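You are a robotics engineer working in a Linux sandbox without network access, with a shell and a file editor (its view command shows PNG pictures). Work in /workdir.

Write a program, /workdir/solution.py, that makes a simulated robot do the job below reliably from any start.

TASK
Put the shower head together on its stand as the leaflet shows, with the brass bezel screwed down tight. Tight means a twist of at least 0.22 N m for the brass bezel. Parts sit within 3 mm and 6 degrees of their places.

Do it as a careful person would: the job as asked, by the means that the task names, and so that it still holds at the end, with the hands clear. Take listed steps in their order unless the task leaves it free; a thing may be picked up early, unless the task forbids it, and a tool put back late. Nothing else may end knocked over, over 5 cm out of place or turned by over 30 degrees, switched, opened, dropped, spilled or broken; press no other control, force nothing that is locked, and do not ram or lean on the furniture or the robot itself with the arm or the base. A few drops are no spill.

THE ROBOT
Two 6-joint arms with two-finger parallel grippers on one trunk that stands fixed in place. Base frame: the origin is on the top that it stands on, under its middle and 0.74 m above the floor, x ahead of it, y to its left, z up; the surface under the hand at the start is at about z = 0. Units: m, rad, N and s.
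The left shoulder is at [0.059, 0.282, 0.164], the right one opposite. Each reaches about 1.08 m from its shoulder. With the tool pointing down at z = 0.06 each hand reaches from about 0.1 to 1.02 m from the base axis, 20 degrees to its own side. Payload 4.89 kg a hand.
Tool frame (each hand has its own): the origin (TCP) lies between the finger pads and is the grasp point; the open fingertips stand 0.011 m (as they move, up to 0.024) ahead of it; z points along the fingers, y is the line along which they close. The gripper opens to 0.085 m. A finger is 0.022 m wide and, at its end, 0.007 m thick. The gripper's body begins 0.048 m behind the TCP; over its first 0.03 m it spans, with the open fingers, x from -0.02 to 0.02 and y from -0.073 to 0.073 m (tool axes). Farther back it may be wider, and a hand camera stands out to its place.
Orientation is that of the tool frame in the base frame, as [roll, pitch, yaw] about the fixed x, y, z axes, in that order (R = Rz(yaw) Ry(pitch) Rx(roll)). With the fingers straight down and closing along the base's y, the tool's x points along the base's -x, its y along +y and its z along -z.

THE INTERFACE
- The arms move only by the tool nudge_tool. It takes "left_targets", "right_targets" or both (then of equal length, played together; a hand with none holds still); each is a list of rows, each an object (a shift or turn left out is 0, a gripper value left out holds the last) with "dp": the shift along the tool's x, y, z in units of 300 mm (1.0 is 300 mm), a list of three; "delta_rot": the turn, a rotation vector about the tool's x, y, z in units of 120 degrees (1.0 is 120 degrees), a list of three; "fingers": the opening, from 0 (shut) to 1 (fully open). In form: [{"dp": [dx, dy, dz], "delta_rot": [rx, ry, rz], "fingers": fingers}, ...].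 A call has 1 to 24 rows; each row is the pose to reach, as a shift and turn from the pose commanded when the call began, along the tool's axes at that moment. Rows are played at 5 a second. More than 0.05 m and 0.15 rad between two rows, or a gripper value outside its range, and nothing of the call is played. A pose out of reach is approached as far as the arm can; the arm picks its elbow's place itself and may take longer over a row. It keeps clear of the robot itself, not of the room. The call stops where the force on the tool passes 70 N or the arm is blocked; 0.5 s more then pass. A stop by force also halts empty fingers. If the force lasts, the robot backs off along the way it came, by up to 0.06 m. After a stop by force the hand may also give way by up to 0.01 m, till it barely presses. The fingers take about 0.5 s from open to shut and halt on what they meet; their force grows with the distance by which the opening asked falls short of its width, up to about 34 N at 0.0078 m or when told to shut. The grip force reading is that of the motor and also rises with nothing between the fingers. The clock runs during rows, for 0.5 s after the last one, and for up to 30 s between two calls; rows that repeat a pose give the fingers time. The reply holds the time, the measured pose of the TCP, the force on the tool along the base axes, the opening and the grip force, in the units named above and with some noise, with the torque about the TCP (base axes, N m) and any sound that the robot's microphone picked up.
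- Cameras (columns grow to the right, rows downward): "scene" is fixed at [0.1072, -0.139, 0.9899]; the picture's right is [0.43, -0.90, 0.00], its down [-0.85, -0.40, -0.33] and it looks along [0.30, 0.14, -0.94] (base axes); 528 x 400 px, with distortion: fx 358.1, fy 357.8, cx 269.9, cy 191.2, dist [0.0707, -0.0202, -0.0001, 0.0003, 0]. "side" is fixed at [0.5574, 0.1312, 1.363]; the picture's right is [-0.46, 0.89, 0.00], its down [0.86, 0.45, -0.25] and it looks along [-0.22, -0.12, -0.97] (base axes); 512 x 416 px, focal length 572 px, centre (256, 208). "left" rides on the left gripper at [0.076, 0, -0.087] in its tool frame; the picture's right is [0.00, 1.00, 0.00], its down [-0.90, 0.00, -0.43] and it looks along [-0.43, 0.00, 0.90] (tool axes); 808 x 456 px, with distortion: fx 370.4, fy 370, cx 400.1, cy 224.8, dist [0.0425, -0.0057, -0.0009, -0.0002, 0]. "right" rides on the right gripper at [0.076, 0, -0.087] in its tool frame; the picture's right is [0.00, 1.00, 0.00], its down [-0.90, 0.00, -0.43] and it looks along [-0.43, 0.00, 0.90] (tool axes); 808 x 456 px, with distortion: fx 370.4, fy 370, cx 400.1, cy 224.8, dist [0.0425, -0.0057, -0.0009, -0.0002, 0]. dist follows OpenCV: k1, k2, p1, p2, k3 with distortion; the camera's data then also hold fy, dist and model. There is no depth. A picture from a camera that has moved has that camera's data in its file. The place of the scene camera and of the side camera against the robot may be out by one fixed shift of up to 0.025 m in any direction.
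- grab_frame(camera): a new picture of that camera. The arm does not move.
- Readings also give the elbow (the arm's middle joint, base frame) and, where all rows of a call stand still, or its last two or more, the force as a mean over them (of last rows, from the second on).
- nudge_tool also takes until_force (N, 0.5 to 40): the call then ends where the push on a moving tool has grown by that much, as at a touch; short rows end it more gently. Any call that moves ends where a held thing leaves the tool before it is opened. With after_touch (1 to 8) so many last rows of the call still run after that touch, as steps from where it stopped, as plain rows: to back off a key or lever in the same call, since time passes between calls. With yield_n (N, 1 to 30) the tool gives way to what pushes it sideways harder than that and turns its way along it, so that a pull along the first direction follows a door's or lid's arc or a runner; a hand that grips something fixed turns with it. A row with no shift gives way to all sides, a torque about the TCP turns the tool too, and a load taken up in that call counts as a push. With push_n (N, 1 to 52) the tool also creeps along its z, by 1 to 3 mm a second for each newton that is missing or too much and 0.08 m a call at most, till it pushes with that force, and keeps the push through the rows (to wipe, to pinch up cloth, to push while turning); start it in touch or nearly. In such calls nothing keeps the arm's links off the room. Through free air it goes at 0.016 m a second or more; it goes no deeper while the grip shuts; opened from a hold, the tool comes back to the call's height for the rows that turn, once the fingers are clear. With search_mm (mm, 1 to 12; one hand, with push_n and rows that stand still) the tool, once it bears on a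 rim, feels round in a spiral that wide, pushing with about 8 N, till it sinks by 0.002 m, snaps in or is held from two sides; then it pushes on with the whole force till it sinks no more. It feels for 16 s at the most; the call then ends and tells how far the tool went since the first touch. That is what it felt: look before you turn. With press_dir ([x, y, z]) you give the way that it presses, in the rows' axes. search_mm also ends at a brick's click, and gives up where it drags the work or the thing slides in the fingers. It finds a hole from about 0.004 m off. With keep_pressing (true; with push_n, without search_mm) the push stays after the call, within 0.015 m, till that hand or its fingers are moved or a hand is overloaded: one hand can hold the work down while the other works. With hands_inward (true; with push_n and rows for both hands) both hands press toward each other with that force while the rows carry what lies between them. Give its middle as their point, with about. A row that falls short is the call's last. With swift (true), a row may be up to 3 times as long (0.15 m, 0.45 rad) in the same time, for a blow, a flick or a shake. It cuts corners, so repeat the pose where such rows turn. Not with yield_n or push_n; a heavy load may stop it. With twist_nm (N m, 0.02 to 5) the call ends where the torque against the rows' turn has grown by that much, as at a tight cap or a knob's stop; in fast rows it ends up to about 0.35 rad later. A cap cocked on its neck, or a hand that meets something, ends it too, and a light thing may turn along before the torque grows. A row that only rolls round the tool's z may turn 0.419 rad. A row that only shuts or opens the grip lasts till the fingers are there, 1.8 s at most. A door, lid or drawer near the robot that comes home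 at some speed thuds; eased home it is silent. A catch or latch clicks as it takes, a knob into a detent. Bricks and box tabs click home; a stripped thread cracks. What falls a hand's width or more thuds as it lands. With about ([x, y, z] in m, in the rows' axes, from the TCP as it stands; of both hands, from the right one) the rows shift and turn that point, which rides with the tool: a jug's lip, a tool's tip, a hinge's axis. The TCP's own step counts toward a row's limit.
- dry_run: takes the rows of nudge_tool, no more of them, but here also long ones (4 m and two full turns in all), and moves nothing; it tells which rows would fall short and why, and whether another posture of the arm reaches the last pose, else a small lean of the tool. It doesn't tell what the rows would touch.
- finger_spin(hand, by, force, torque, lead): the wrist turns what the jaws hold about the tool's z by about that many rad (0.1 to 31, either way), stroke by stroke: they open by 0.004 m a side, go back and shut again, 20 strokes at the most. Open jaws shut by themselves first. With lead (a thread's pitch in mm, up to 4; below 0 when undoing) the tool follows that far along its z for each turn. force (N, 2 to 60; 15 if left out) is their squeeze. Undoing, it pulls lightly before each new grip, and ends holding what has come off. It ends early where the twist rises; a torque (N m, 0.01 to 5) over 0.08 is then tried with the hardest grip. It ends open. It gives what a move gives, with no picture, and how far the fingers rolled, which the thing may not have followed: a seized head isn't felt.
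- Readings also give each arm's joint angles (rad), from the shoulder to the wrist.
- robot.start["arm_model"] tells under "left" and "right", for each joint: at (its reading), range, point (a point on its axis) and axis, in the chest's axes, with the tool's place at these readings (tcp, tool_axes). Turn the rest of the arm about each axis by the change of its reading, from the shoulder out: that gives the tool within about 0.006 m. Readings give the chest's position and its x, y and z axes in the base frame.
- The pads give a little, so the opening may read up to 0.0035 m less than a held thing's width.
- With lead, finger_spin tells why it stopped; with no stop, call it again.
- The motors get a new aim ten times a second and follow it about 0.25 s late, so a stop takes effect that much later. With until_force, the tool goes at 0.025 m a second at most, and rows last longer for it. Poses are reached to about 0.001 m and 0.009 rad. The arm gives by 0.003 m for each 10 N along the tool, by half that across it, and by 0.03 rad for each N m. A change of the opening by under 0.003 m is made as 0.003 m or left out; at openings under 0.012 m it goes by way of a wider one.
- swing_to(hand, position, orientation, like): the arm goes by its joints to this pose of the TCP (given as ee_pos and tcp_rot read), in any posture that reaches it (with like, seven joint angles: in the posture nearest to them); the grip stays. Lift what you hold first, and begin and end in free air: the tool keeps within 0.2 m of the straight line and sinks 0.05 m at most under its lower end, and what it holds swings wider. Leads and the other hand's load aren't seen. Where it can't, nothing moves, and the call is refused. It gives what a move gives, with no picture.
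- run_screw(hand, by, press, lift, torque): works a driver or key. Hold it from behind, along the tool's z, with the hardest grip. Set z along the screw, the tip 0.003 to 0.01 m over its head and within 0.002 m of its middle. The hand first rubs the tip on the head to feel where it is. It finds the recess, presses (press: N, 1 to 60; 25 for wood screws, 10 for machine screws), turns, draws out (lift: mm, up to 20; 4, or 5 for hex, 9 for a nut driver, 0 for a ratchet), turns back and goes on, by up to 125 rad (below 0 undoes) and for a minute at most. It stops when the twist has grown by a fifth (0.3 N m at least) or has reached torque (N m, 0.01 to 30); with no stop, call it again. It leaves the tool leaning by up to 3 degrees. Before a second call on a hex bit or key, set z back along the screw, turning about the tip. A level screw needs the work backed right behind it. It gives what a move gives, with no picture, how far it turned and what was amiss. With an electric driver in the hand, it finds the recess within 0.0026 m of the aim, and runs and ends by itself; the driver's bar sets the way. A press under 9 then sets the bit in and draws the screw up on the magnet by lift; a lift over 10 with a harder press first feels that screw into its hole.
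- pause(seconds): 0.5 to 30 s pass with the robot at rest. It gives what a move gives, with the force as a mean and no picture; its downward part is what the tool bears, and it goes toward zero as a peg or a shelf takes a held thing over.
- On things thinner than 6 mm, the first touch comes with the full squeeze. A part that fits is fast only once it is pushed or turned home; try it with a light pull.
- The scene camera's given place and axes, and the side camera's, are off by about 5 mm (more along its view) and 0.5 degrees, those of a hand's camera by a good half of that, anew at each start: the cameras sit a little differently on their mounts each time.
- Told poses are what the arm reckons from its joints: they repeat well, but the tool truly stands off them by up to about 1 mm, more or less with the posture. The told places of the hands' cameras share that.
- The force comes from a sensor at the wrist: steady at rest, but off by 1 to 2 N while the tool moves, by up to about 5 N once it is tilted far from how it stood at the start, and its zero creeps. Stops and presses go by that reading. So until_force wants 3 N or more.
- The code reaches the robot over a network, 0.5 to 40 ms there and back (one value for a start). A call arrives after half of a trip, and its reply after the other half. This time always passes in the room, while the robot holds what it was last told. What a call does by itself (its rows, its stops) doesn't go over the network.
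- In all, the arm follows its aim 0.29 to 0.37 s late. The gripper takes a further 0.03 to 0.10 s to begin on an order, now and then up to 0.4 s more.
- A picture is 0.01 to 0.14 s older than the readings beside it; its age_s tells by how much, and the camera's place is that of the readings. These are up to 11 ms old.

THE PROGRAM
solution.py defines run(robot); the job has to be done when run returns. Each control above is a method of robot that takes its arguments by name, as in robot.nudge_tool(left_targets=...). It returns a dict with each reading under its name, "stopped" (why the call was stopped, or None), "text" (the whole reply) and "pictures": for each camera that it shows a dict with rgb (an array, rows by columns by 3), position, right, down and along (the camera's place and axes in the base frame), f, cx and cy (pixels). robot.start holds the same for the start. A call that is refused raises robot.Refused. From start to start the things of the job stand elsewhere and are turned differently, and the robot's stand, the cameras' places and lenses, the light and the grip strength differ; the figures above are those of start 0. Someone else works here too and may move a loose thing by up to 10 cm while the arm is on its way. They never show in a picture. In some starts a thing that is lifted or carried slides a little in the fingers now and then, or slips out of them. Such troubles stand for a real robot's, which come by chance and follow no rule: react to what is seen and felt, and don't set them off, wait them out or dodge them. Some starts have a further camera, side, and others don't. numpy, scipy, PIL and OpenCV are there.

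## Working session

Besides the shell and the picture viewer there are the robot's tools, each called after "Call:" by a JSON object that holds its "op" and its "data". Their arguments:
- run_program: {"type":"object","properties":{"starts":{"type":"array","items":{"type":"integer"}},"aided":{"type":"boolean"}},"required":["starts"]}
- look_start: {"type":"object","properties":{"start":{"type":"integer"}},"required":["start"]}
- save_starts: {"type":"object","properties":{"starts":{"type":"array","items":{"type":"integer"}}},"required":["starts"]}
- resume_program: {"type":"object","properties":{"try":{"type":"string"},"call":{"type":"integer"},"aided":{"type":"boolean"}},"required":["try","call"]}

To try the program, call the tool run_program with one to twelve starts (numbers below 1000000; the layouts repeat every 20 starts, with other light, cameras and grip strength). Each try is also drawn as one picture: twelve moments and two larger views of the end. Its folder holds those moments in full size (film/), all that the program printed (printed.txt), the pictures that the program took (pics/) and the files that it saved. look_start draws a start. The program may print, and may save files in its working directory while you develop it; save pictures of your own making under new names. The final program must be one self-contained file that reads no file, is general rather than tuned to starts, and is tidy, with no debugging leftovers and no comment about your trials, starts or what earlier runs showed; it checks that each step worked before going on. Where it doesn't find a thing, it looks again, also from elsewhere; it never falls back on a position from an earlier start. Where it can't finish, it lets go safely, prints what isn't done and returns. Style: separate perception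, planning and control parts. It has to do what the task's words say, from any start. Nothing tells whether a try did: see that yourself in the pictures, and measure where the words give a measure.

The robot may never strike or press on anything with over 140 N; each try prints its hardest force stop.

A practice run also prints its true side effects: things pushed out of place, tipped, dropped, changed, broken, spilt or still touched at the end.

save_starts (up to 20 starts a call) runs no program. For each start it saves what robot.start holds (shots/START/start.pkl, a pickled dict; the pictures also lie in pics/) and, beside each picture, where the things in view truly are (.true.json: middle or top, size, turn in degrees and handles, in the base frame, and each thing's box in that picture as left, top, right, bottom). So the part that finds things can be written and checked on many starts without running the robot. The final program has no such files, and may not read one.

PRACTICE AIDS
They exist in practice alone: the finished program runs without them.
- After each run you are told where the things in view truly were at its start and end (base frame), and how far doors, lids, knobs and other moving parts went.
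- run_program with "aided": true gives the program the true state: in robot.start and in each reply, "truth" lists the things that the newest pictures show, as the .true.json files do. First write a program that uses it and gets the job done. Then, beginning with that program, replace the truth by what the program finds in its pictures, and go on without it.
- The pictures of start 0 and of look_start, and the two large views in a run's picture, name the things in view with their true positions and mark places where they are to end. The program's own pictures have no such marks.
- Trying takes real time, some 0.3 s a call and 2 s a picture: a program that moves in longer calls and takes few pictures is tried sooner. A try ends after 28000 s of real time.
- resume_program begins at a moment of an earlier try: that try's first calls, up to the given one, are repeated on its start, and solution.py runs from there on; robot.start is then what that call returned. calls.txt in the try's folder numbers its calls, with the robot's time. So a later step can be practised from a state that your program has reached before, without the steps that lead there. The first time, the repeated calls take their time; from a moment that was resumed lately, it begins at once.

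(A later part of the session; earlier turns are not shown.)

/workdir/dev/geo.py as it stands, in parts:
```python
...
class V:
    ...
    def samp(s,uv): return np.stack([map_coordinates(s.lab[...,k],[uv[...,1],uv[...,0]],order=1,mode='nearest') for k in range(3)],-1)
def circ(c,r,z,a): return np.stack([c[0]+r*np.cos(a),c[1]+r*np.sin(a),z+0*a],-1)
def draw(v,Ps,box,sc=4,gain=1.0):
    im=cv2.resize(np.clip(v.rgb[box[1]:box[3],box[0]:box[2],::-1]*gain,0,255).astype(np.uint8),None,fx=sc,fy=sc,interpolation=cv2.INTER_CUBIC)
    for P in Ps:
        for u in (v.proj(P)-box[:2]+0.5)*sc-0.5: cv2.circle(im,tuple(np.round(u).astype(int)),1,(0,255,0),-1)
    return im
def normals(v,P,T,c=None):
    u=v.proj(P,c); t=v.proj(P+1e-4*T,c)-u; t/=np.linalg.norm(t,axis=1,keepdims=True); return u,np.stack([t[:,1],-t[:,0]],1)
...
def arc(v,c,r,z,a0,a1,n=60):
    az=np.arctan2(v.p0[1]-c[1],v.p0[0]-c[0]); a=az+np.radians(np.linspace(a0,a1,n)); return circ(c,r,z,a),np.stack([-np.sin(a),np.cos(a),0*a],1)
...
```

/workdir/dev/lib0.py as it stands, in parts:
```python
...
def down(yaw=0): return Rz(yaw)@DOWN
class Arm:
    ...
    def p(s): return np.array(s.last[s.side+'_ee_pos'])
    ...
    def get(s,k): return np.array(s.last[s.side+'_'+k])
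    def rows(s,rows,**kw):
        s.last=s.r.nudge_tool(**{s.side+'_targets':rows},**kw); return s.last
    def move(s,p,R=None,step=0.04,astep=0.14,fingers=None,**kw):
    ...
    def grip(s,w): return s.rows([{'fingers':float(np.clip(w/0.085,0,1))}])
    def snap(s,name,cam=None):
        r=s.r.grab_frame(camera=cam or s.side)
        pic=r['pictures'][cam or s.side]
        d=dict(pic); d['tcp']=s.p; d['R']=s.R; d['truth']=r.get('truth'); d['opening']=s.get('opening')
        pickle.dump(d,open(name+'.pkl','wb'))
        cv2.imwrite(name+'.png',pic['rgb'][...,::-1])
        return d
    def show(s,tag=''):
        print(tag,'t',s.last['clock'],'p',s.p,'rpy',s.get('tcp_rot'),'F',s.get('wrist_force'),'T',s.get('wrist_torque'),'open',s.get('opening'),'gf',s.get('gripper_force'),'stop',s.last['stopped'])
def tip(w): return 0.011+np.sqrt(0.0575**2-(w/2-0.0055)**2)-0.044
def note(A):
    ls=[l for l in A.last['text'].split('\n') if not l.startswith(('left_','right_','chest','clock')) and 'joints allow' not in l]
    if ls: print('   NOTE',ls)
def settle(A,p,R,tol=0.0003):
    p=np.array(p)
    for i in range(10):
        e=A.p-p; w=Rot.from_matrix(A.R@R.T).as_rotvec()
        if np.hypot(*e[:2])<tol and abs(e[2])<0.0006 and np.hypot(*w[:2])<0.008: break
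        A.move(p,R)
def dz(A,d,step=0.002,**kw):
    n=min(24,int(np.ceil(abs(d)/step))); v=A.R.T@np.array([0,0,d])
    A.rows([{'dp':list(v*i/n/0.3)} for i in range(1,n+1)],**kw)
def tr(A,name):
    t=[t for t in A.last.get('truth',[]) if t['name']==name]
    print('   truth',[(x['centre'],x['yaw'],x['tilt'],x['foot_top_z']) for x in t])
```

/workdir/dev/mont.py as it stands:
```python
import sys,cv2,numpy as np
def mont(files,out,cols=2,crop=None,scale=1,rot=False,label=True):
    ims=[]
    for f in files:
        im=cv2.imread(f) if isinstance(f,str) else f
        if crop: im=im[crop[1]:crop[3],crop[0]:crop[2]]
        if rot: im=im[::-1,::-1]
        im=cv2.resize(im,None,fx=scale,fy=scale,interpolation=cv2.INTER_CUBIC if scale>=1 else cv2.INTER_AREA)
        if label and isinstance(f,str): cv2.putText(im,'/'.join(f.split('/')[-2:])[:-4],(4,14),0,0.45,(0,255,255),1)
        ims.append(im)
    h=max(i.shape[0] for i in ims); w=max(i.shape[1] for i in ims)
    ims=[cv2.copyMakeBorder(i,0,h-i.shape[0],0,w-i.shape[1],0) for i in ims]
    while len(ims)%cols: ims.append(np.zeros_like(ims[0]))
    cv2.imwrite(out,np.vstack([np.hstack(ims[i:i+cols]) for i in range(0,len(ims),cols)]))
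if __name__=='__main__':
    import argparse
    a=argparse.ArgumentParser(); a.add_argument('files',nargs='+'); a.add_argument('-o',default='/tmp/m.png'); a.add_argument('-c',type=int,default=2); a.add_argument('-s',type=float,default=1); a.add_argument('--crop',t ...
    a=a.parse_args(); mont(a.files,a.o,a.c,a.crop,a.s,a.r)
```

Call:
{"op": "resume_program", "data": {"try": "007_start8", "call": 130, "aided": true}}

```text
start 8: the program ran to its end; ended at 187 s after 77 calls; force stops 0; side effects: none; picture: runs/008_start8/film.png
truly, at the start (base frame, m): filter screen middle [0.252, -0.149, 0.019], turned 34.0 degrees; swirl insert middle [0.453, -0.065, 0.018], turned 154.0 degrees; nozzle plate middle [0.485, 0.035, 0.018], turned -178.0 degrees; sealing ring middle [0.315, -0.24, 0.021], turned -90.0 degrees; brass bezel middle [0.444, -0.227, 0.018], turned 14.0 degrees; shower head leaflet middle [0.636, 0.001, 0.133], turned -90.0 degrees; shower head shell middle [0.335, -0.035, 0.062], turned -90.0 degrees; shower head board middle [0.37, -0.035, 0.011], turned -90.0 degrees
truly, at the end (base frame, m): filter screen middle [0.335, -0.035, 0.105], turned 34.0 degrees; swirl insert middle [0.335, -0.035, 0.108], turned 154.0 degrees; nozzle plate middle [0.334, -0.035, 0.119], turned -178.0 degrees; sealing ring middle [0.315, -0.245, 0.021], turned -91.0 degrees; brass bezel middle [0.444, -0.227, 0.018], turned 14.0 degrees; shower head shell middle [0.335, -0.035, 0.062], turned -90.0 degrees; shower head board middle [0.37, -0.035, 0.011], turned -90.0 degrees; shower head leaflet middle [0.636, 0.001, 0.133], turned -90.0 degrees
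402] rpy [-3.135 -0.002  3.14 ] F [0.1 0.  0.6] T [0.01 0.04 0.  ] open 0.068 gf 0.0 stop None
  0.0615 t 157.2 p [ 0.3149 -0.2393  0.0402] rpy [-3.135 -0.002  3.14 ] F [-0.3 -0.4  0.3] T [ 0.06 -0.04 -0.01] open 0.0621 gf 0.1 stop None
  0.058 t 159.7 p [ 0.315  -0.2394  0.0405] rpy [-3.133 -0.002  3.14 ] F [-0.2 -0.5  1.5] T [ 0.02 -0.06  0.  ] open 0.058 gf 0.1 stop None
  0.055 t 161.5 p [ 0.3152 -0.2391  0.0417] rpy [-3.135 -0.002  3.14 ] F [-0.5 -0.1  4.9] T [0.11 0.01 0.01] open 0.0553 gf 0.4 stop None
  0.052 t 163.4 p [ 0.3151 -0.2385  0.0423] rpy [-3.138  0.    -3.142] F [0.7 2.6 6.8] T [0.05 0.07 0.  ] open 0.052 gf 2.1 stop None
  up t 164.4 p [ 0.3147 -0.2392  0.0428] rpy [-3.136 -0.002  3.14 ] F [0.1 0.3 1.2] T [ 0.02 -0.02 -0.01] open 0.0517 gf 0.1 stop None
  up t 165.2 p [ 0.3148 -0.2392  0.0437] rpy [-3.135 -0.002  3.14 ] F [0.4 0.1 0.2] T [0.   0.05 0.  ] open 0.0512 gf 0.0 stop None
  up t 166.1 p [ 0.3145 -0.2393  0.046 ] rpy [-3.135 -0.002  3.14 ] F [ 0.3 -0.5 -0.6] T [0.09 0.03 0.  ] open 0.0512 gf 0.1 stop None
   truth [([0.315, -0.241, 0.021], -90.0, 0, [0.019, 0.023])]
at 0.0195 t 174.1 p [ 0.3151 -0.2402  0.0389] rpy [ 3.134  0.    -3.142] F [ 0.2 -0.2  0.6] T [ 0.04  0.03 -0.01] open 0.0683 gf 0.0 stop None
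  0.0615 t 176.1 p [ 0.3151 -0.2402  0.0388] rpy [ 3.134  0.    -3.142] F [ 0.4 -0.4  0.5] T [0.07 0.05 0.  ] open 0.0612 gf 0.1 stop None
  0.058 t 178.5 p [ 0.3151 -0.2403  0.0389] rpy [ 3.134  0.    -3.142] F [ 0.9 -0.7  0.9] T [-0.01  0.1   0.01] open 0.0592 gf 1.8 stop None
  0.055 t 180.4 p [ 0.3151 -0.2403  0.039 ] rpy [ 3.137  0.    -3.141] F [ 0.3 -0.1  1.2] T [ 0.02  0.05 -0.02] open 0.0592 gf 13.4 stop None
  0.052 t 182.4 p [ 0.3151 -0.2403  0.0392] rpy [ 3.137  0.    -3.141] F [ 0.2 -0.3  1.5] T [-0.02  0.02  0.  ] open 0.0592 gf 23.3 stop None
  up t 183.9 p [ 0.3152 -0.2395  0.0428] rpy [3.133 0.002 3.141] F [ 0.  -0.7  0.3] T [ 0.12  0.   -0.01] open 0.0517 gf 0.0 stop stopped in row 1 (right hand): the held thing left the tool; the commanded pose is now the measured one
   NOTE ['stopped in row 1 (right hand): the held thing left the tool; the commanded pose is now the measured one']
  up t 184.8 p [ 0.3151 -0.2396  0.0448] rpy [3.135 0.002 3.141] F [ 0.5 -0.5 -0.6] T [ 0.08  0.07 -0.02] open 0.052 gf 0.1 stop None
  up t 185.6 p [ 0.315  -0.2396  0.0469] rpy [3.135 0.002 3.141] F [ 0.4  0.1 -0.2] T [-0.01  0.04 -0.01] open 0.052 gf 0.1 stop None
   truth [([0.315, -0.243, 0.021], -90.0, 2, [0.018, 0.023])]
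```

```bash
cd /workdir; D=$(ls -d runs/* | tail -1); echo $D; python3 dev/mont.py $D/side.png $D/g{0_52,1_58,1_55,1_52,1_up,2_52,2_up}.png -c 4 --crop 280 170 530 380 -s 2 -o /tmp/m0.png; head -12 $D/printed.txt | cut -c1-150
```

```text
runs/008_start8
at 0.015 t 137.2 p [ 0.3151 -0.2402  0.0345] rpy [-3.14  -0.005 -3.135] F [ 0.1 -0.4  0.5] T [ 0.06  0.   -0.02] open 0.0677 gf 0.1 stop None
  0.0615 t 139.2 p [ 0.3151 -0.2401  0.0345] rpy [-3.135  0.002 -3.135] F [-0.2 -0.3  0.5] T [ 0.06 -0.02 -0.02] open 0.0615 gf 0.0 stop None
  0.058 t 141.6 p [ 0.3151 -0.2401  0.0345] rpy [-3.135  0.002 -3.135] F [-0.4  0.   0.1] T [ 0.03 -0.04 -0.02] open 0.0592 gf 1.4 stop None
  0.055 t 143.6 p [ 0.3151 -0.2401  0.0347] rpy [-3.135  0.002 -3.135] F [-0.2 -0.3  1.1] T [ 0.05 -0.02 -0.02] open 0.0592 gf 13.0 stop None
  0.052 t 145.6 p [ 0.3151 -0.2401  0.0347] rpy [-3.133  0.002 -3.135] F [-0.1 -0.2  0.7] T [ 0.05 -0.01 -0.03] open 0.0592 gf 23.0 stop None
at 0.0205 t 155.3 p [ 0.3146 -0.2397  0.0402] rpy [-3.135 -0.002  3.14 ] F [0.1 0.  0.6] T [0.01 0.04 0.  ] open 0.068 gf 0.0 stop None
  0.0615 t 157.2 p [ 0.3149 -0.2393  0.0402] rpy [-3.135 -0.002  3.14 ] F [-0.3 -0.4  0.3] T [ 0.06 -0.04 -0.01] open 0.0621 gf 0.1 stop None
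  0.058 t 159.7 p [ 0.315  -0.2394  0.0405] rpy [-3.133 -0.002  3.14 ] F [-0.2 -0.5  1.5] T [ 0.02 -0.06  0.  ] open 0.058 gf 0.1 stop None
  0.055 t 161.5 p [ 0.3152 -0.2391  0.0417] rpy [-3.135 -0.002  3.14 ] F [-0.5 -0.1  4.9] T [0.11 0.01 0.01] open 0.0553 gf 0.4 stop None
  0.052 t 163.4 p [ 0.3151 -0.2385  0.0423] rpy [-3.138  0.    -3.142] F [0.7 2.6 6.8] T [0.05 0.07 0.  ] open 0.052 gf 2.1 stop None
  up t 164.4 p [ 0.3147 -0.2392  0.0428] rpy [-3.136 -0.002  3.14 ] F [0.1 0.3 1.2] T [ 0.02 -0.02 -0.01] open 0.0517 gf 0.1 stop None
  up t 165.2 p [ 0.3148 -0.2392  0.0437] rpy [-3.135 -0.002  3.14 ] F [0.4 0.1 0.2] T [0.   0.05 0.  ] open 0.0512 gf 0.0 stop None
```

View /tmp/m0.png

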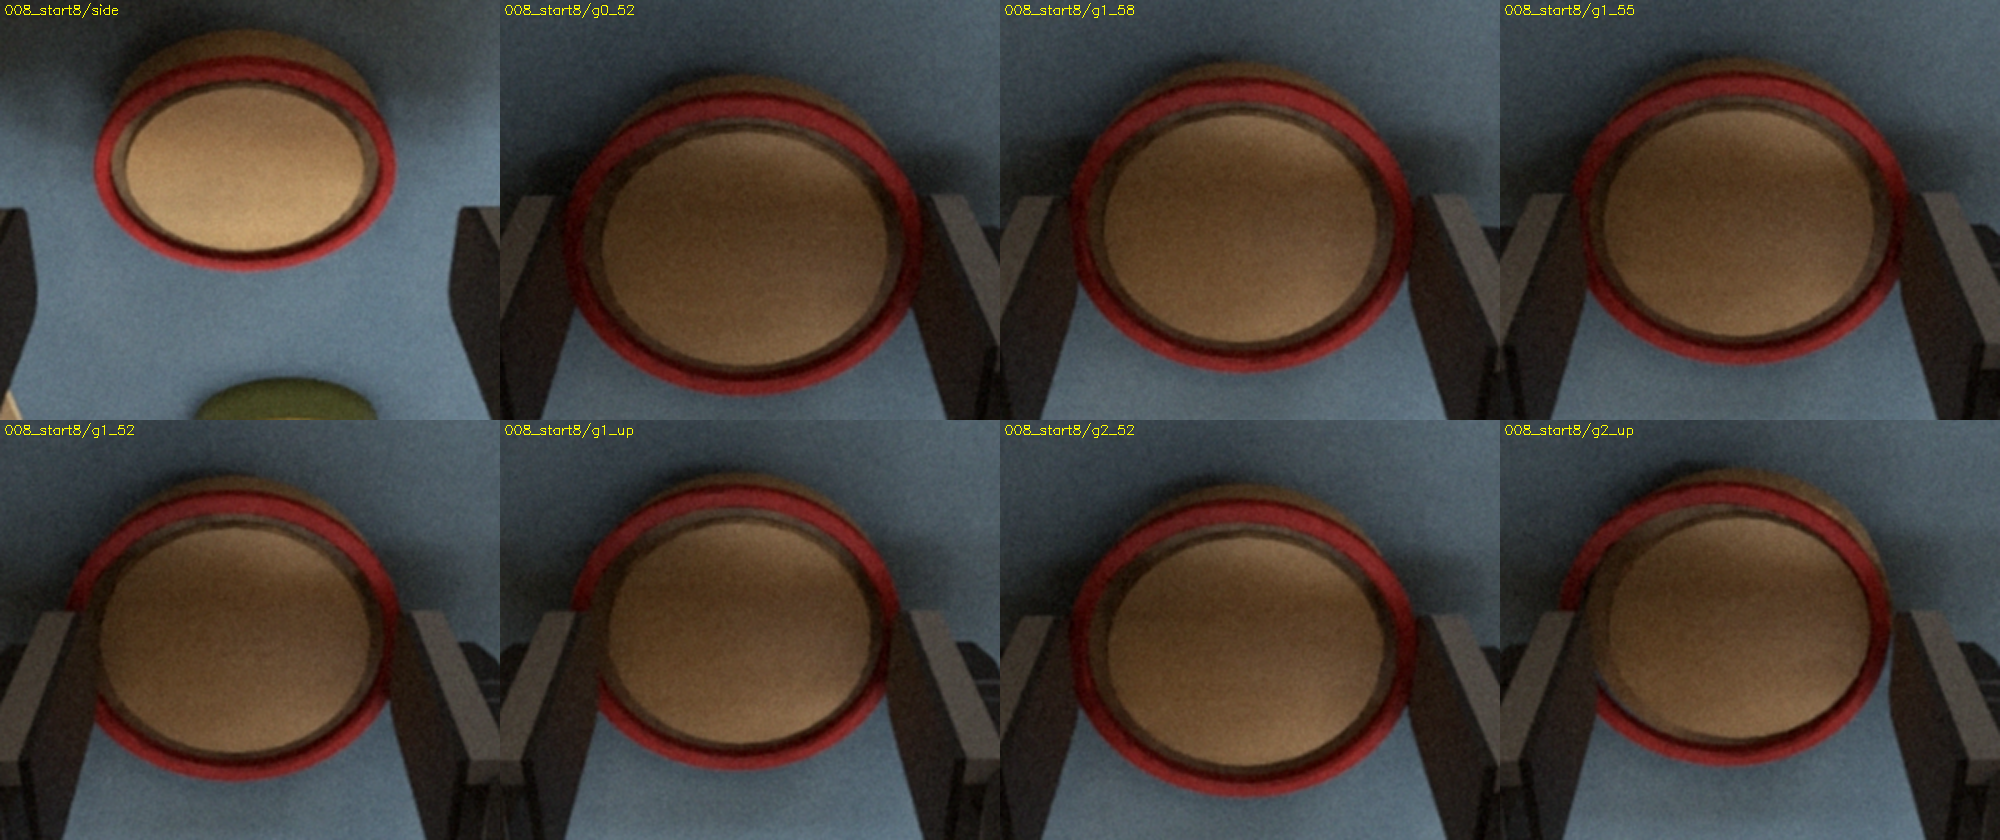

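```bash
cd /workdir; cat > /tmp/a.py <<'E'
import sys; sys.path.insert(0,'dev')
from geo import *; from mont import mont
D='runs/003_start4/'; cal=np.load('/tmp/cal.npy')
def prof(vs,c,z,rs,a0,a1):
    E=np.zeros(len(rs))
    for v in vs:
        for j,r in enumerate(rs):
            P,T=arc(v,c,r,z,a0,a1); u,n=normals(v,P,T); E[j]+=np.sqrt(np.linalg.norm(v.samp(u+0.5*n)-v.samp(u-0.5*n),axis=1)).mean()
    return E/len(vs)
vs=[V(D+f'sealing_{i}.pkl') for i in ['b0','b1']]
for v in vs: v.c=cal
rs=np.arange(.024,.033,.0004); print(rs*1e3); print(prof(vs,np.array([.3144,-.1894]),0.010,rs,-60,60).round(1))
a=np.linspace(0,2*np.pi,60); c=np.array([.3144,-.1894]); v=vs[0]
cv2.imwrite('/tmp/m0.png',draw(v,[circ(c,.0296,.010,a),circ(c,.0296,.019,a)],np.array([300,190,510,340]),6,2.0))
E
python3 /tmp/a.py
cat > dev/e6.py <<'E'
def run(robot):
    A=Arm(robot,'right'); R=down(0); name='sealing ring'
    def truth(name):
        A.last['truth']=A.r.grab_frame(camera='right')['truth']; tr(A,name); return ([t for t in A.last['truth'] if t['name']==name]+[None])[0]
    c=[0.315,-0.24]
    A.grip(0.07); A.move([c[0],c[1],0.2],R); A.move([c[0],c[1],0.06],R)
    for k,zt in enumerate([0.014]):
        A.grip(0.068); settle(A,[c[0],c[1],zt+tip(0.059)],R); A.show(f'at {zt}')
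        A.grip(0.055); A.show('grip')
        for i in range(8):
            dz(A,0.0015); A.rows([{},{}]); A.show('  up'); note(A)
        truth(name); A.snap(f'g{k}_up')
E
cat dev/lib0.py dev/e6.py > solution.py
```

```text
[24.  24.4 24.8 25.2 25.6 26.  26.4 26.8 27.2 27.6 28.  28.4 28.8 29.2 29.6 30.  30.4 30.8 31.2 31.6 32.  32.4 32.8]
[0.7 0.7 0.7 0.7 0.7 0.7 0.7 0.8 1.2 1.6 1.8 1.8 1.6 1.4 1.3 1.4 1.4 1.5 1.5 1.4 1.4 1.3 1.2]
```

Call:
{"op": "resume_program", "data": {"try": "007_start8", "call": 130, "aided": true}}

```text
start 8: the program ran to its end; ended at 149 s after 24 calls; force stops 0; side effects: none; picture: runs/009_start8/film.png
truly, at the start (base frame, m): filter screen middle [0.252, -0.149, 0.019], turned 34.0 degrees; swirl insert middle [0.453, -0.065, 0.018], turned 154.0 degrees; nozzle plate middle [0.485, 0.035, 0.018], turned -178.0 degrees; sealing ring middle [0.315, -0.24, 0.021], turned -90.0 degrees; brass bezel middle [0.444, -0.227, 0.018], turned 14.0 degrees; shower head leaflet middle [0.636, 0.001, 0.133], turned -90.0 degrees; shower head shell middle [0.335, -0.035, 0.062], turned -90.0 degrees; shower head board middle [0.37, -0.035, 0.011], turned -90.0 degrees
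truly, at the end (base frame, m): nozzle plate middle [0.334, -0.035, 0.119], turned -178.0 degrees; sealing ring middle [0.316, -0.237, 0.021], turned -90.0 degrees; brass bezel middle [0.444, -0.227, 0.018], turned 14.0 degrees; shower head shell middle [0.335, -0.035, 0.062], turned -90.0 degrees; shower head board middle [0.37, -0.035, 0.011], turned -90.0 degrees; shower head leaflet middle [0.636, 0.001, 0.133], turned -90.0 degrees
at 0.014 t 131.4 p [ 0.3152 -0.24    0.0333] rpy [ 3.142 -0.003  3.14 ] F [-0.2 -0.9  0.7] T [ 0.15 -0.03 -0.02] open 0.0677 gf 0.1 stop None
grip t 132.5 p [ 0.3157 -0.2408  0.0338] rpy [3.135 0.003 3.14 ] F [ 0.1 -0.3  0.2] T [ 0.07  0.02 -0.01] open 0.0592 gf 14.9 stop None
  up t 135.0 p [ 0.3156 -0.2402  0.0353] rpy [-3.142  0.003  3.14 ] F [-0.6 -0.1 -0.2] T [ 0.05 -0.08  0.  ] open 0.0585 gf 10.4 stop None
  up t 137.0 p [ 0.3154 -0.2401  0.0364] rpy [-3.142  0.003  3.14 ] F [-0.2 -0.6  0.4] T [ 0.11 -0.02 -0.01] open 0.058 gf 9.5 stop None
  up t 139.6 p [ 0.3155 -0.24    0.0384] rpy [3.14  0.003 3.14 ] F [-0.5 -0.1 -0.4] T [ 0.03 -0.08  0.  ] open 0.0588 gf 12.9 stop None
  up t 141.1 p [ 0.3155 -0.2401  0.0395] rpy [3.14  0.003 3.14 ] F [-0.2 -0.6  0.6] T [ 0.08 -0.03 -0.01] open 0.0585 gf 10.0 stop stopped in row 2 (right hand): the held thing left the tool; the commanded pose is now the measured one
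   NOTE ['stopped in row 2 (right hand): the held thing left the tool; the commanded pose is now the measured one']
  up t 143.2 p [ 0.3156 -0.24    0.041 ] rpy [3.14  0.003 3.14 ] F [-0.3 -0.8  0.1] T [ 0.13 -0.05  0.01] open 0.0541 gf 0.0 stop None
  up t 145.1 p [ 0.3156 -0.2402  0.0418] rpy [3.14  0.003 3.14 ] F [-0.1 -0.3  0.4] T [ 0.07 -0.02  0.01] open 0.0541 gf 0.0 stop None
  up t 147.0 p [ 0.3153 -0.24    0.0441] rpy [3.14  0.003 3.14 ] F [-0.1 -0.4  0.2] T [ 0.07 -0.01  0.02] open 0.0541 gf 0.0 stop None
  up t 149.0 p [ 0.3154 -0.2401  0.0449] rpy [3.14  0.003 3.14 ] F [-0.4  0.1  0.2] T [ 0.01 -0.06  0.01] open 0.0541 gf 0.0 stop None
   truth [([0.316, -0.237, 0.021], -90.0, 1, [0.018, 0.023])]
```

View /tmp/m0.png

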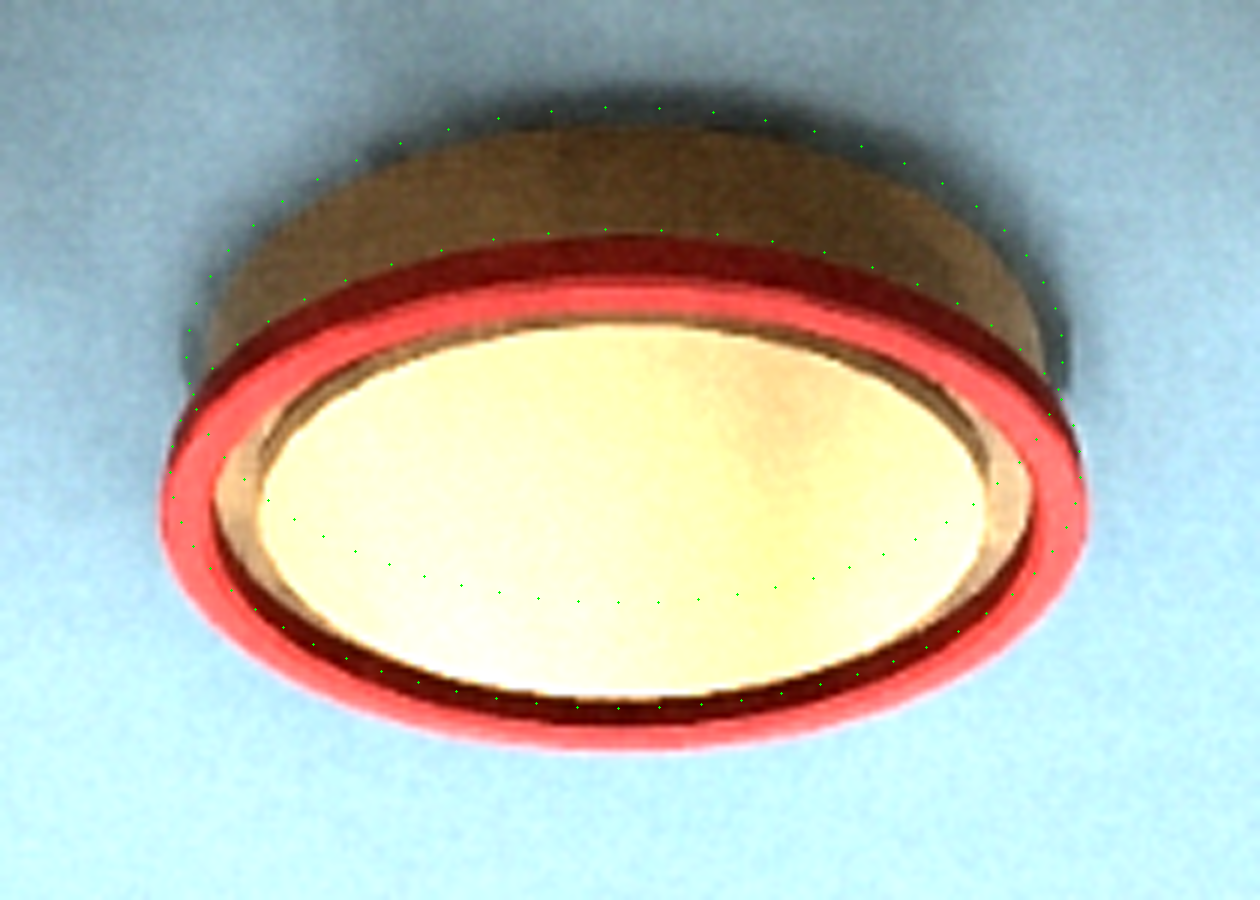

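```bash
cd /workdir; cat > dev/e6.py <<'E'
def run(robot):
    T={t['name']:t for t in robot.start['truth']}
    A=Arm(robot,'right'); R=down(0); name='sealing ring'
    def truth(name):
        A.last['truth']=A.r.grab_frame(camera='right')['truth']; return ([t for t in A.last['truth'] if t['name']==name]+[None])[0]
    def st(tag):
        t=[t for t in A.last['truth'] if t['name']==name][0]
        print(tag,'z',A.p[2],'F',A.get('wrist_force')[2],'open',A.get('opening'),A.get('gripper_force'),t['centre'],t['tilt'],(A.last['stopped'] or '')[30:60])
    c=T[name]['centre']
    A.move([A.p[0],A.p[1],0.35]); A.move([c[0],c[1],0.3],R); A.move([c[0],c[1],0.07],R)
    for k,(zt,w) in enumerate([(0.014,0.055),(0.012,0.0),(0.017,0.052)]):
        A.grip(0.07); c=truth(name)['centre']; settle(A,[c[0],c[1],zt+tip(0.059)],R); st(f'at {zt} {w}')
        A.grip(w); st('  grip')
        for i in range(4):
            dz(A,0.003); st('  up')
        truth(name); st('  pic'); A.snap(f'g{k}_up'); dz(A,-0.0115); st('  down')
    A.grip(0.07); dz(A,0.04,0.01)
E
cat dev/lib0.py dev/e6.py > solution.py
```

```text
(no output)
```

Call:
{"op": "run_program", "data": {"starts": [2,8], "aided": true}}

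```text
start 2: the program ran to its end; ended at 53 s after 50 calls; force stops 0; side effects: none; picture: runs/010_start2/film.png
truly, at the start (base frame, m): filter screen middle [0.273, 0.098, 0.019], turned -88.0 degrees; swirl insert middle [0.376, -0.158, 0.018], turned 45.0 degrees; nozzle plate middle [0.493, -0.002, 0.018], turned 51.0 degrees; sealing ring middle [0.315, -0.24, 0.021], turned -90.0 degrees; brass bezel middle [0.44, -0.25, 0.018], turned -90.0 degrees; shower head leaflet middle [0.657, -0.054, 0.133], turned -87.0 degrees; shower head shell middle [0.335, -0.035, 0.062], turned -90.0 degrees; shower head board middle [0.37, -0.035, 0.011], turned -90.0 degrees
truly, at the end (base frame, m): filter screen middle [0.273, 0.098, 0.019], turned -88.0 degrees; swirl insert middle [0.375, -0.158, 0.018], turned 45.0 degrees; nozzle plate middle [0.492, -0.003, 0.018], turned 51.0 degrees; sealing ring middle [0.313, -0.246, 0.021], turned -86.0 degrees; brass bezel middle [0.439, -0.25, 0.018], turned -90.0 degrees; shower head shell middle [0.334, -0.035, 0.062], turned -90.0 degrees; shower head board middle [0.369, -0.035, 0.011], turned -90.0 degrees; shower head leaflet middle [0.657, -0.054, 0.133], turned -87.0 degrees
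at 0.014 0.055 z 0.0334 F 0.0 open 0.0698 0.2 [0.315, -0.24, 0.021] 0 
  grip z 0.0331 F 1.6 open 0.0593 20.0 [0.315, -0.24, 0.021] 0 
  up z 0.0354 F -2.2 open 0.0573 14.7 [0.315, -0.24, 0.021] 0 
  up z 0.0393 F 0.3 open 0.0589 10.5 [0.315, -0.24, 0.021] 0  the held thing left the tool;
  up z 0.0425 F 0.5 open 0.0538 0.3 [0.315, -0.24, 0.021] 0  the held thing left the tool;
  up z 0.0452 F -0.4 open 0.0538 0.2 [0.315, -0.24, 0.021] 0 
  pic z 0.0452 F -0.4 open 0.0538 0.2 [0.315, -0.24, 0.021] 0 
  down z 0.0418 F 24.4 open 0.0562 7.7 [0.315, -0.24, 0.021] 0 
at 0.012 0.0 z 0.0314 F -0.2 open 0.0698 0.0 [0.315, -0.24, 0.021] 0 
  grip z 0.0314 F -0.2 open 0.0589 41.8 [0.315, -0.24, 0.021] 0 
  up z 0.0329 F -6.3 open 0.0566 41.3 [0.315, -0.24, 0.021] 0 
  up z 0.0337 F -13.0 open 0.0566 41.4 [0.315, -0.24, 0.021] 0 
  up z 0.035 F -18.2 open 0.0573 41.7 [0.315, -0.24, 0.021] 0 
  up z 0.0365 F -23.9 open 0.0573 42.1 [0.315, -0.24, 0.021] 0 
  pic z 0.0365 F -23.9 open 0.0573 42.1 [0.315, -0.24, 0.021] 0 
  down z 0.045 F 0.3 open 0.0 34.0 [0.316, -0.245, 0.021] 7  the held thing left the tool;
at 0.017 0.052 z 0.0367 F 0.3 open 0.0706 0.0 [0.315, -0.243, 0.021] 3 
  grip z 0.0379 F 3.4 open 0.0593 40.3 [0.315, -0.242, 0.022] 5 
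  up z 0.0395 F -0.1 open 0.0538 2.7 [0.313, -0.242, 0.022] 2  the held thing left the tool;
  up z 0.0426 F -0.3 open 0.0519 0.0 [0.313, -0.245, 0.021] 5 
  up z 0.0454 F -0.2 open 0.0519 0.1 [0.313, -0.246, 0.021] 6 
  up z 0.0482 F -0.5 open 0.0519 0.1 [0.313, -0.246, 0.021] 6 
  pic z 0.0482 F -0.5 open 0.0519 0.1 [0.313, -0.246, 0.021] 6 
  down z 0.039 F 7.0 open 0.0523 1.8 [0.313, -0.246, 0.021] 18

start 8: the program ran to its end; ended at 62 s after 60 calls; force stops 0; side effects: none; picture: runs/010_start8/film.png
truly, at the start (base frame, m): filter screen middle [0.252, -0.149, 0.019], turned 34.0 degrees; swirl insert middle [0.453, -0.065, 0.018], turned 154.0 degrees; nozzle plate middle [0.485, 0.035, 0.018], turned -178.0 degrees; sealing ring middle [0.315, -0.24, 0.021], turned -90.0 degrees; brass bezel middle [0.444, -0.227, 0.018], turned 14.0 degrees; shower head leaflet middle [0.636, 0.001, 0.133], turned -90.0 degrees; shower head shell middle [0.335, -0.035, 0.062], turned -90.0 degrees; shower head board middle [0.37, -0.035, 0.011], turned -90.0 degrees
truly, at the end (base frame, m): filter screen middle [0.251, -0.149, 0.019], turned 33.0 degrees; swirl insert middle [0.453, -0.065, 0.018], turned 154.0 degrees; nozzle plate middle [0.485, 0.035, 0.018], turned -178.0 degrees; sealing ring middle [0.315, -0.24, 0.021], turned -101.0 degrees; brass bezel middle [0.443, -0.227, 0.018], turned 14.0 degrees; shower head shell middle [0.335, -0.035, 0.062], turned -90.0 degrees; shower head board middle [0.37, -0.035, 0.011], turned -90.0 degrees; shower head leaflet middle [0.636, 0.001, 0.133], turned -90.0 degrees
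at 0.014 0.055 z 0.0341 F 0.4 open 0.07 0.0 [0.315, -0.24, 0.021] 0 
  grip z 0.0341 F 0.4 open 0.0592 12.7 [0.315, -0.24, 0.021] 0 
  up z 0.0366 F 0.5 open 0.0576 5.4 [0.315, -0.24, 0.021] 0 
  up z 0.0396 F -0.4 open 0.0564 2.6 [0.315, -0.24, 0.021] 0  the held thing left the tool;
  up z 0.0427 F -0.6 open 0.0547 0.1 [0.315, -0.24, 0.021] 0 
  up z 0.0455 F 0.1 open 0.0547 0.1 [0.315, -0.24, 0.021] 0 
  pic z 0.0455 F 0.1 open 0.0547 0.1 [0.315, -0.24, 0.021] 0 
  down z 0.0411 F 20.9 open 0.0571 6.5 [0.315, -0.24, 0.021] 0 
at 0.012 0.0 z 0.0313 F 0.7 open 0.07 0.0 [0.315, -0.24, 0.021] 0 
  grip z 0.0313 F 0.5 open 0.0588 30.7 [0.315, -0.24, 0.021] 0 
  up z 0.0322 F -5.2 open 0.0571 31.1 [0.315, -0.24, 0.021] 0 
  up z 0.0336 F -11.3 open 0.0568 30.8 [0.315, -0.24, 0.021] 0 
  up z 0.0352 F -17.4 open 0.0564 31.0 [0.315, -0.24, 0.021] 0 
  up z 0.0447 F 0.1 open 0.0 23.2 [0.315, -0.243, 0.022] 2  the held thing left the tool;
  pic z 0.0447 F 0.1 open 0.0 23.2 [0.315, -0.243, 0.022] 2  the held thing left the tool;
  down z 0.0444 F 37.0 open 0.0 21.3 [0.319, -0.244, 0.02] 16 
at 0.017 0.052 z 0.0364 F -0.5 open 0.07 0.2 [0.316, -0.241, 0.021] 0 
  grip z 0.0365 F 0.1 open 0.0588 24.4 [0.316, -0.241, 0.021] 0 
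  up z 0.0394 F 0.2 open 0.0524 4.7 [0.314, -0.241, 0.022] 2  the held thing left the tool;
  up z 0.0428 F 2.0 open 0.0508 0.8 [0.315, -0.24, 0.021] 0 
  up z 0.0451 F -0.5 open 0.0532 0.1 [0.315, -0.24, 0.021] 0 
  up z 0.048 F -0.6 open 0.0532 0.1 [0.315, -0.24, 0.021] 0 
  pic z 0.048 F -0.6 open 0.0532 0.1 [0.315, -0.24, 0.021] 0 
  down z 0.0365 F 0.3 open 0.058 23.8 [0.315, -0.24, 0.021] 0
```

```bash
cd /workdir; python3 - <<'E'
import sys; sys.path.insert(0,'dev')
from mont import mont
import cv2,numpy as np
ims=[np.clip(cv2.imread(f).astype(float)*g,0,255).astype(np.uint8) for f,g in [('runs/010_start2/g1_up.png',1.6),('runs/010_start2/g0_up.png',1.6)]]
mont(ims,'/tmp/m0.png',2,(260,190,550,420),3)
E
```

```text
(no output)
```

View /tmp/m0.png

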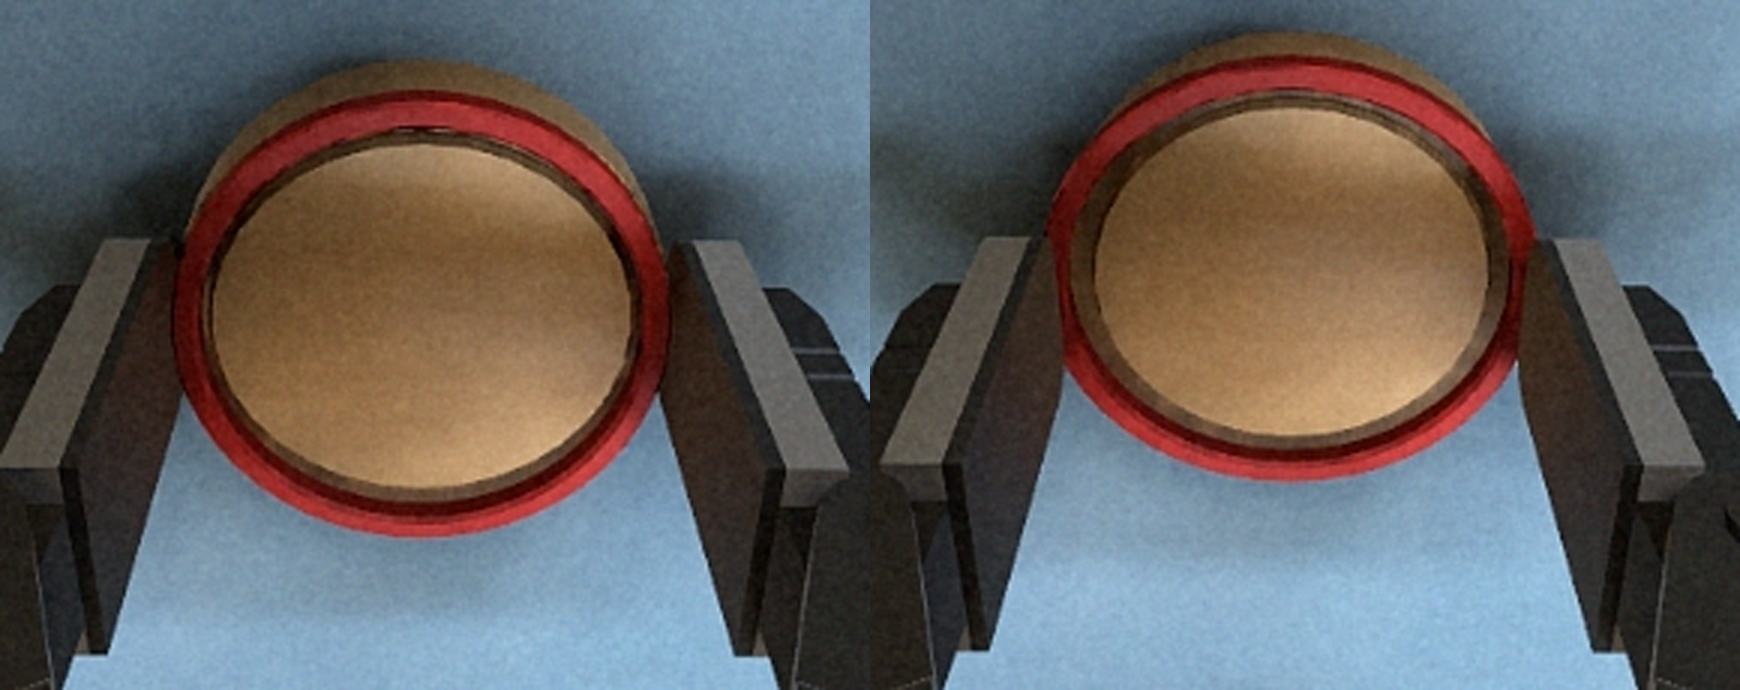

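```bash
cd /workdir; cat > dev/e6.py <<'E'
def run(robot):
    T={t['name']:t for t in robot.start['truth']}
    A=Arm(robot,'right'); R=down(0); name='sealing ring'
    def truth(name):
        A.last['truth']=A.r.grab_frame(camera='right')['truth']; return ([t for t in A.last['truth'] if t['name']==name]+[None])[0]
    def st(tag):
        t=[t for t in A.last['truth'] if t['name']==name][0]
        print(tag,'z',A.p[2],'F',A.get('wrist_force')[2],'open',A.get('opening'),A.get('gripper_force'),t['centre'],t['size'][:2],t['tilt'],(A.last['stopped'] or '')[30:60])
        return t
    c=T[name]['centre']
    A.move([A.p[0],A.p[1],0.35]); A.move([c[0],c[1],0.3],R); A.move([c[0],c[1],0.07],R); truth(name)
    for k,(zt,w,wait) in enumerate([(0.013,0.058,0),(0.013,0.057,5),(0.016,0.0575,0)]):
        A.grip(0.07); c=st('open')['centre']; settle(A,[c[0],c[1],zt+tip(0.059)],R); st(f'at {zt} {w}')
        A.grip(w); st('  grip')
        if wait: A.last=robot.pause(seconds=wait); st('  wait')
        for i in range(6):
            dz(A,0.0013); t=st('  up')
        A.snap(f'g{k}_up')
        if t['centre'][2]>0.023: dz(A,0.02); st('  high'); A.snap(f'g{k}_high'); dz(A,-0.027); st('  down')
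    A.grip(0.07); dz(A,0.04,0.01)
E
cat dev/lib0.py dev/e6.py > solution.py
```

```text
(no output)
```

Call:
{"op": "run_program", "data": {"starts": [2], "aided": true}}

```text
start 2: the program ran to its end; ended at 52 s after 47 calls; force stops 0; side effects: none; picture: runs/011_start2/film.png
truly, at the start (base frame, m): filter screen middle [0.273, 0.098, 0.019], turned -88.0 degrees; swirl insert middle [0.376, -0.158, 0.018], turned 45.0 degrees; nozzle plate middle [0.493, -0.002, 0.018], turned 51.0 degrees; sealing ring middle [0.315, -0.24, 0.021], turned -90.0 degrees; brass bezel middle [0.44, -0.25, 0.018], turned -90.0 degrees; shower head leaflet middle [0.657, -0.054, 0.133], turned -87.0 degrees; shower head shell middle [0.335, -0.035, 0.062], turned -90.0 degrees; shower head board middle [0.37, -0.035, 0.011], turned -90.0 degrees
truly, at the end (base frame, m): filter screen middle [0.273, 0.098, 0.019], turned -88.0 degrees; swirl insert middle [0.375, -0.158, 0.018], turned 45.0 degrees; nozzle plate middle [0.493, -0.002, 0.018], turned 51.0 degrees; sealing ring middle [0.315, -0.24, 0.021], turned -91.0 degrees; brass bezel middle [0.439, -0.25, 0.018], turned -90.0 degrees; shower head shell middle [0.334, -0.035, 0.062], turned -90.0 degrees; shower head board middle [0.369, -0.035, 0.011], turned -90.0 degrees; shower head leaflet middle [0.657, -0.054, 0.133], turned -87.0 degrees
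open z 0.0702 F 0.3 open 0.0698 0.0 [0.315, -0.24, 0.021] [0.059, 0.059] 0 
at 0.013 0.058 z 0.032 F 0.1 open 0.0698 0.1 [0.315, -0.24, 0.021] [0.059, 0.059] 0 
  grip z 0.0321 F 0.1 open 0.0593 3.0 [0.315, -0.24, 0.021] [0.059, 0.059] 0 
  up z 0.0338 F 0.2 open 0.0585 0.9 [0.315, -0.24, 0.021] [0.059, 0.059] 0 
  up z 0.035 F 0.4 open 0.0585 0.9 [0.315, -0.24, 0.021] [0.059, 0.059] 0 
  up z 0.0366 F -0.4 open 0.0585 1.0 [0.315, -0.24, 0.021] [0.059, 0.059] 0 
  up z 0.0377 F -0.4 open 0.0589 2.0 [0.315, -0.24, 0.021] [0.059, 0.059] 0 
  up z 0.0389 F -0.7 open 0.0585 0.8 [0.315, -0.24, 0.021] [0.059, 0.059] 0 
  up z 0.04 F -0.5 open 0.0585 1.3 [0.315, -0.24, 0.021] [0.059, 0.059] 0 
open z 0.0399 F -0.4 open 0.0706 0.1 [0.315, -0.24, 0.021] [0.059, 0.059] 0 
at 0.013 0.057 z 0.0326 F 0.0 open 0.0706 0.0 [0.315, -0.24, 0.021] [0.059, 0.059] 0 
  grip z 0.0325 F 0.2 open 0.0593 8.3 [0.315, -0.24, 0.021] [0.059, 0.059] 0 
  wait z 0.0325 F 0.0 open 0.0593 8.3 [0.315, -0.24, 0.021] [0.059, 0.059] 0 
  up z 0.0334 F 0.1 open 0.0589 42.5 [0.315, -0.24, 0.021] [0.059, 0.059] 0  the held thing left the tool;
  up z 0.0338 F -2.2 open 0.0577 37.6 [0.315, -0.24, 0.021] [0.059, 0.059] 0 
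  up z 0.0346 F -5.3 open 0.0566 36.9 [0.315, -0.24, 0.021] [0.059, 0.059] 0 
  up z 0.0354 F -4.5 open 0.0569 36.3 [0.315, -0.24, 0.021] [0.059, 0.059] 0 
  up z 0.0362 F -6.4 open 0.0577 37.3 [0.315, -0.24, 0.021] [0.059, 0.059] 0 
  up z 0.0397 F -0.3 open 0.0585 2.8 [0.315, -0.24, 0.021] [0.059, 0.059] 0 
open z 0.0397 F -0.1 open 0.0706 0.0 [0.315, -0.24, 0.021] [0.059, 0.059] 0 
at 0.016 0.0575 z 0.0357 F 0.2 open 0.0698 0.0 [0.315, -0.24, 0.021] [0.059, 0.059] 0 
  grip z 0.0359 F 0.9 open 0.0593 6.0 [0.315, -0.24, 0.021] [0.059, 0.059] 0 
  up z 0.0368 F 3.3 open 0.0577 1.6 [0.315, -0.24, 0.021] [0.059, 0.059] 0 
  up z 0.038 F -0.1 open 0.0585 3.1 [0.315, -0.24, 0.021] [0.059, 0.059] 0  the held thing left the tool;
  up z 0.0392 F 0.0 open 0.0585 2.5 [0.315, -0.24, 0.021] [0.059, 0.059] 0 
  up z 0.0408 F -0.3 open 0.0573 0.4 [0.315, -0.24, 0.021] [0.059, 0.059] 0 
  up z 0.0417 F -0.5 open 0.0573 0.0 [0.315, -0.24, 0.021] [0.059, 0.059] 0 
  up z 0.0429 F -0.2 open 0.0573 0.0 [0.315, -0.24, 0.021] [0.059, 0.059] 0
```

```bash
cd /workdir; cat > dev/e6.py <<'E'
def run(robot):
    T={t['name']:t for t in robot.start['truth']}
    A=Arm(robot,'right'); R=down(0); name='sealing ring'
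    def truth(name):
        A.last['truth']=A.r.grab_frame(camera='right')['truth']; return ([t for t in A.last['truth'] if t['name']==name]+[None])[0]
    def st(tag):
        t=[t for t in A.last['truth'] if t['name']==name][0]
        print(tag,'z',A.p[2],'F',A.get('wrist_force')[2],'open',A.get('opening'),A.get('gripper_force'),t['centre'],t['tilt'],(A.last['stopped'] or '')[30:60])
        return t
    c=T[name]['centre']
    A.move([A.p[0],A.p[1],0.35]); A.move([c[0],c[1],0.3],R); A.move([c[0],c[1],0.07],R); truth(name)
    for k,(w,) in enumerate([(0.0,),(0.003,)]):
        A.grip(0.013); c=st('open')['centre']; A.move([c[0],c[1]-0.0268,0.06],R); settle(A,[c[0],c[1]-0.0268,0.052],R); dz(A,-0.012,0.001,until_force=3); st(f'at'); A.snap(f'g{k}_at')
        A.grip(w); st('  grip'); A.snap(f'g{k}_grip')
        for i in range(4):
            dz(A,0.002); t=st('  up')
        if t['centre'][2]>0.023: dz(A,0.03); st('  high'); A.snap(f'g{k}_high'); A.last=robot.pause(seconds=5); st('  wait'); dz(A,-0.037); st('  down')
        A.grip(0.013); dz(A,0.01)
E
cat dev/lib0.py dev/e6.py > solution.py
```

```text
(no output)
```

Call:
{"op": "run_program", "data": {"starts": [2], "aided": true}}

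```text
start 2: the program ran to its end; ended at 41 s after 39 calls; force stops 0; side effects: none; picture: runs/012_start2/film.png
truly, at the start (base frame, m): filter screen middle [0.273, 0.098, 0.019], turned -88.0 degrees; swirl insert middle [0.376, -0.158, 0.018], turned 45.0 degrees; nozzle plate middle [0.493, -0.002, 0.018], turned 51.0 degrees; sealing ring middle [0.315, -0.24, 0.021], turned -90.0 degrees; brass bezel middle [0.44, -0.25, 0.018], turned -90.0 degrees; shower head leaflet middle [0.657, -0.054, 0.133], turned -87.0 degrees; shower head shell middle [0.335, -0.035, 0.062], turned -90.0 degrees; shower head board middle [0.37, -0.035, 0.011], turned -90.0 degrees
truly, at the end (base frame, m): filter screen middle [0.273, 0.098, 0.019], turned -88.0 degrees; swirl insert middle [0.376, -0.158, 0.018], turned 45.0 degrees; nozzle plate middle [0.493, -0.002, 0.018], turned 51.0 degrees; sealing ring middle [0.313, -0.246, 0.02], turned -86.0 degrees; brass bezel middle [0.44, -0.25, 0.018], turned -90.0 degrees; shower head shell middle [0.335, -0.035, 0.062], turned -90.0 degrees; shower head board middle [0.37, -0.035, 0.011], turned -90.0 degrees; shower head leaflet middle [0.657, -0.054, 0.133], turned -87.0 degrees
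open z 0.0696 F 0.3 open 0.0133 0.0 [0.315, -0.24, 0.021] 0 
at z 0.0452 F 0.3 open 0.0133 0.1 [0.315, -0.24, 0.021] 0  the force on the tool changed
  grip z 0.0451 F 0.1 open 0.0 31.1 [0.313, -0.244, 0.021] 5 
  up z 0.0472 F 0.0 open 0.0 31.7 [0.313, -0.244, 0.021] 5 
  up z 0.0492 F 0.3 open 0.0 31.5 [0.313, -0.244, 0.021] 5 
  up z 0.0513 F -0.1 open 0.0 31.8 [0.313, -0.244, 0.021] 5 
  up z 0.0533 F -0.4 open 0.0 31.8 [0.313, -0.244, 0.021] 5 
open z 0.0633 F -0.4 open 0.0129 0.0 [0.313, -0.244, 0.021] 5 
at z 0.0452 F 0.5 open 0.0129 0.0 [0.313, -0.244, 0.021] 6  the force on the tool changed
  grip z 0.0452 F 0.2 open 0.0039 0.0 [0.313, -0.246, 0.02] 13 
  up z 0.0472 F 0.1 open 0.0039 0.0 [0.313, -0.246, 0.02] 13 
  up z 0.0493 F -0.1 open 0.0039 0.1 [0.313, -0.246, 0.02] 13 
  up z 0.0513 F -0.5 open 0.0039 0.0 [0.313, -0.246, 0.02] 13 
  up z 0.0531 F 0.2 open 0.0039 0.2 [0.313, -0.246, 0.02] 13
```

```bash
cd /workdir; python3 - <<'E'
import sys; sys.path.insert(0,'dev')
from mont import mont
import cv2,numpy as np
ims=[np.clip(cv2.imread(f).astype(float)*g,0,255).astype(np.uint8) for f,g in [('runs/012_start2/g0_at.png',1.6),('runs/012_start2/g0_grip.png',1.6),('runs/012_start2/g1_grip.png',1.6)]]
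mont(ims,'/tmp/m0.png',3,(330,190,600,420),2.4)
E
```

```text
(no output)
```

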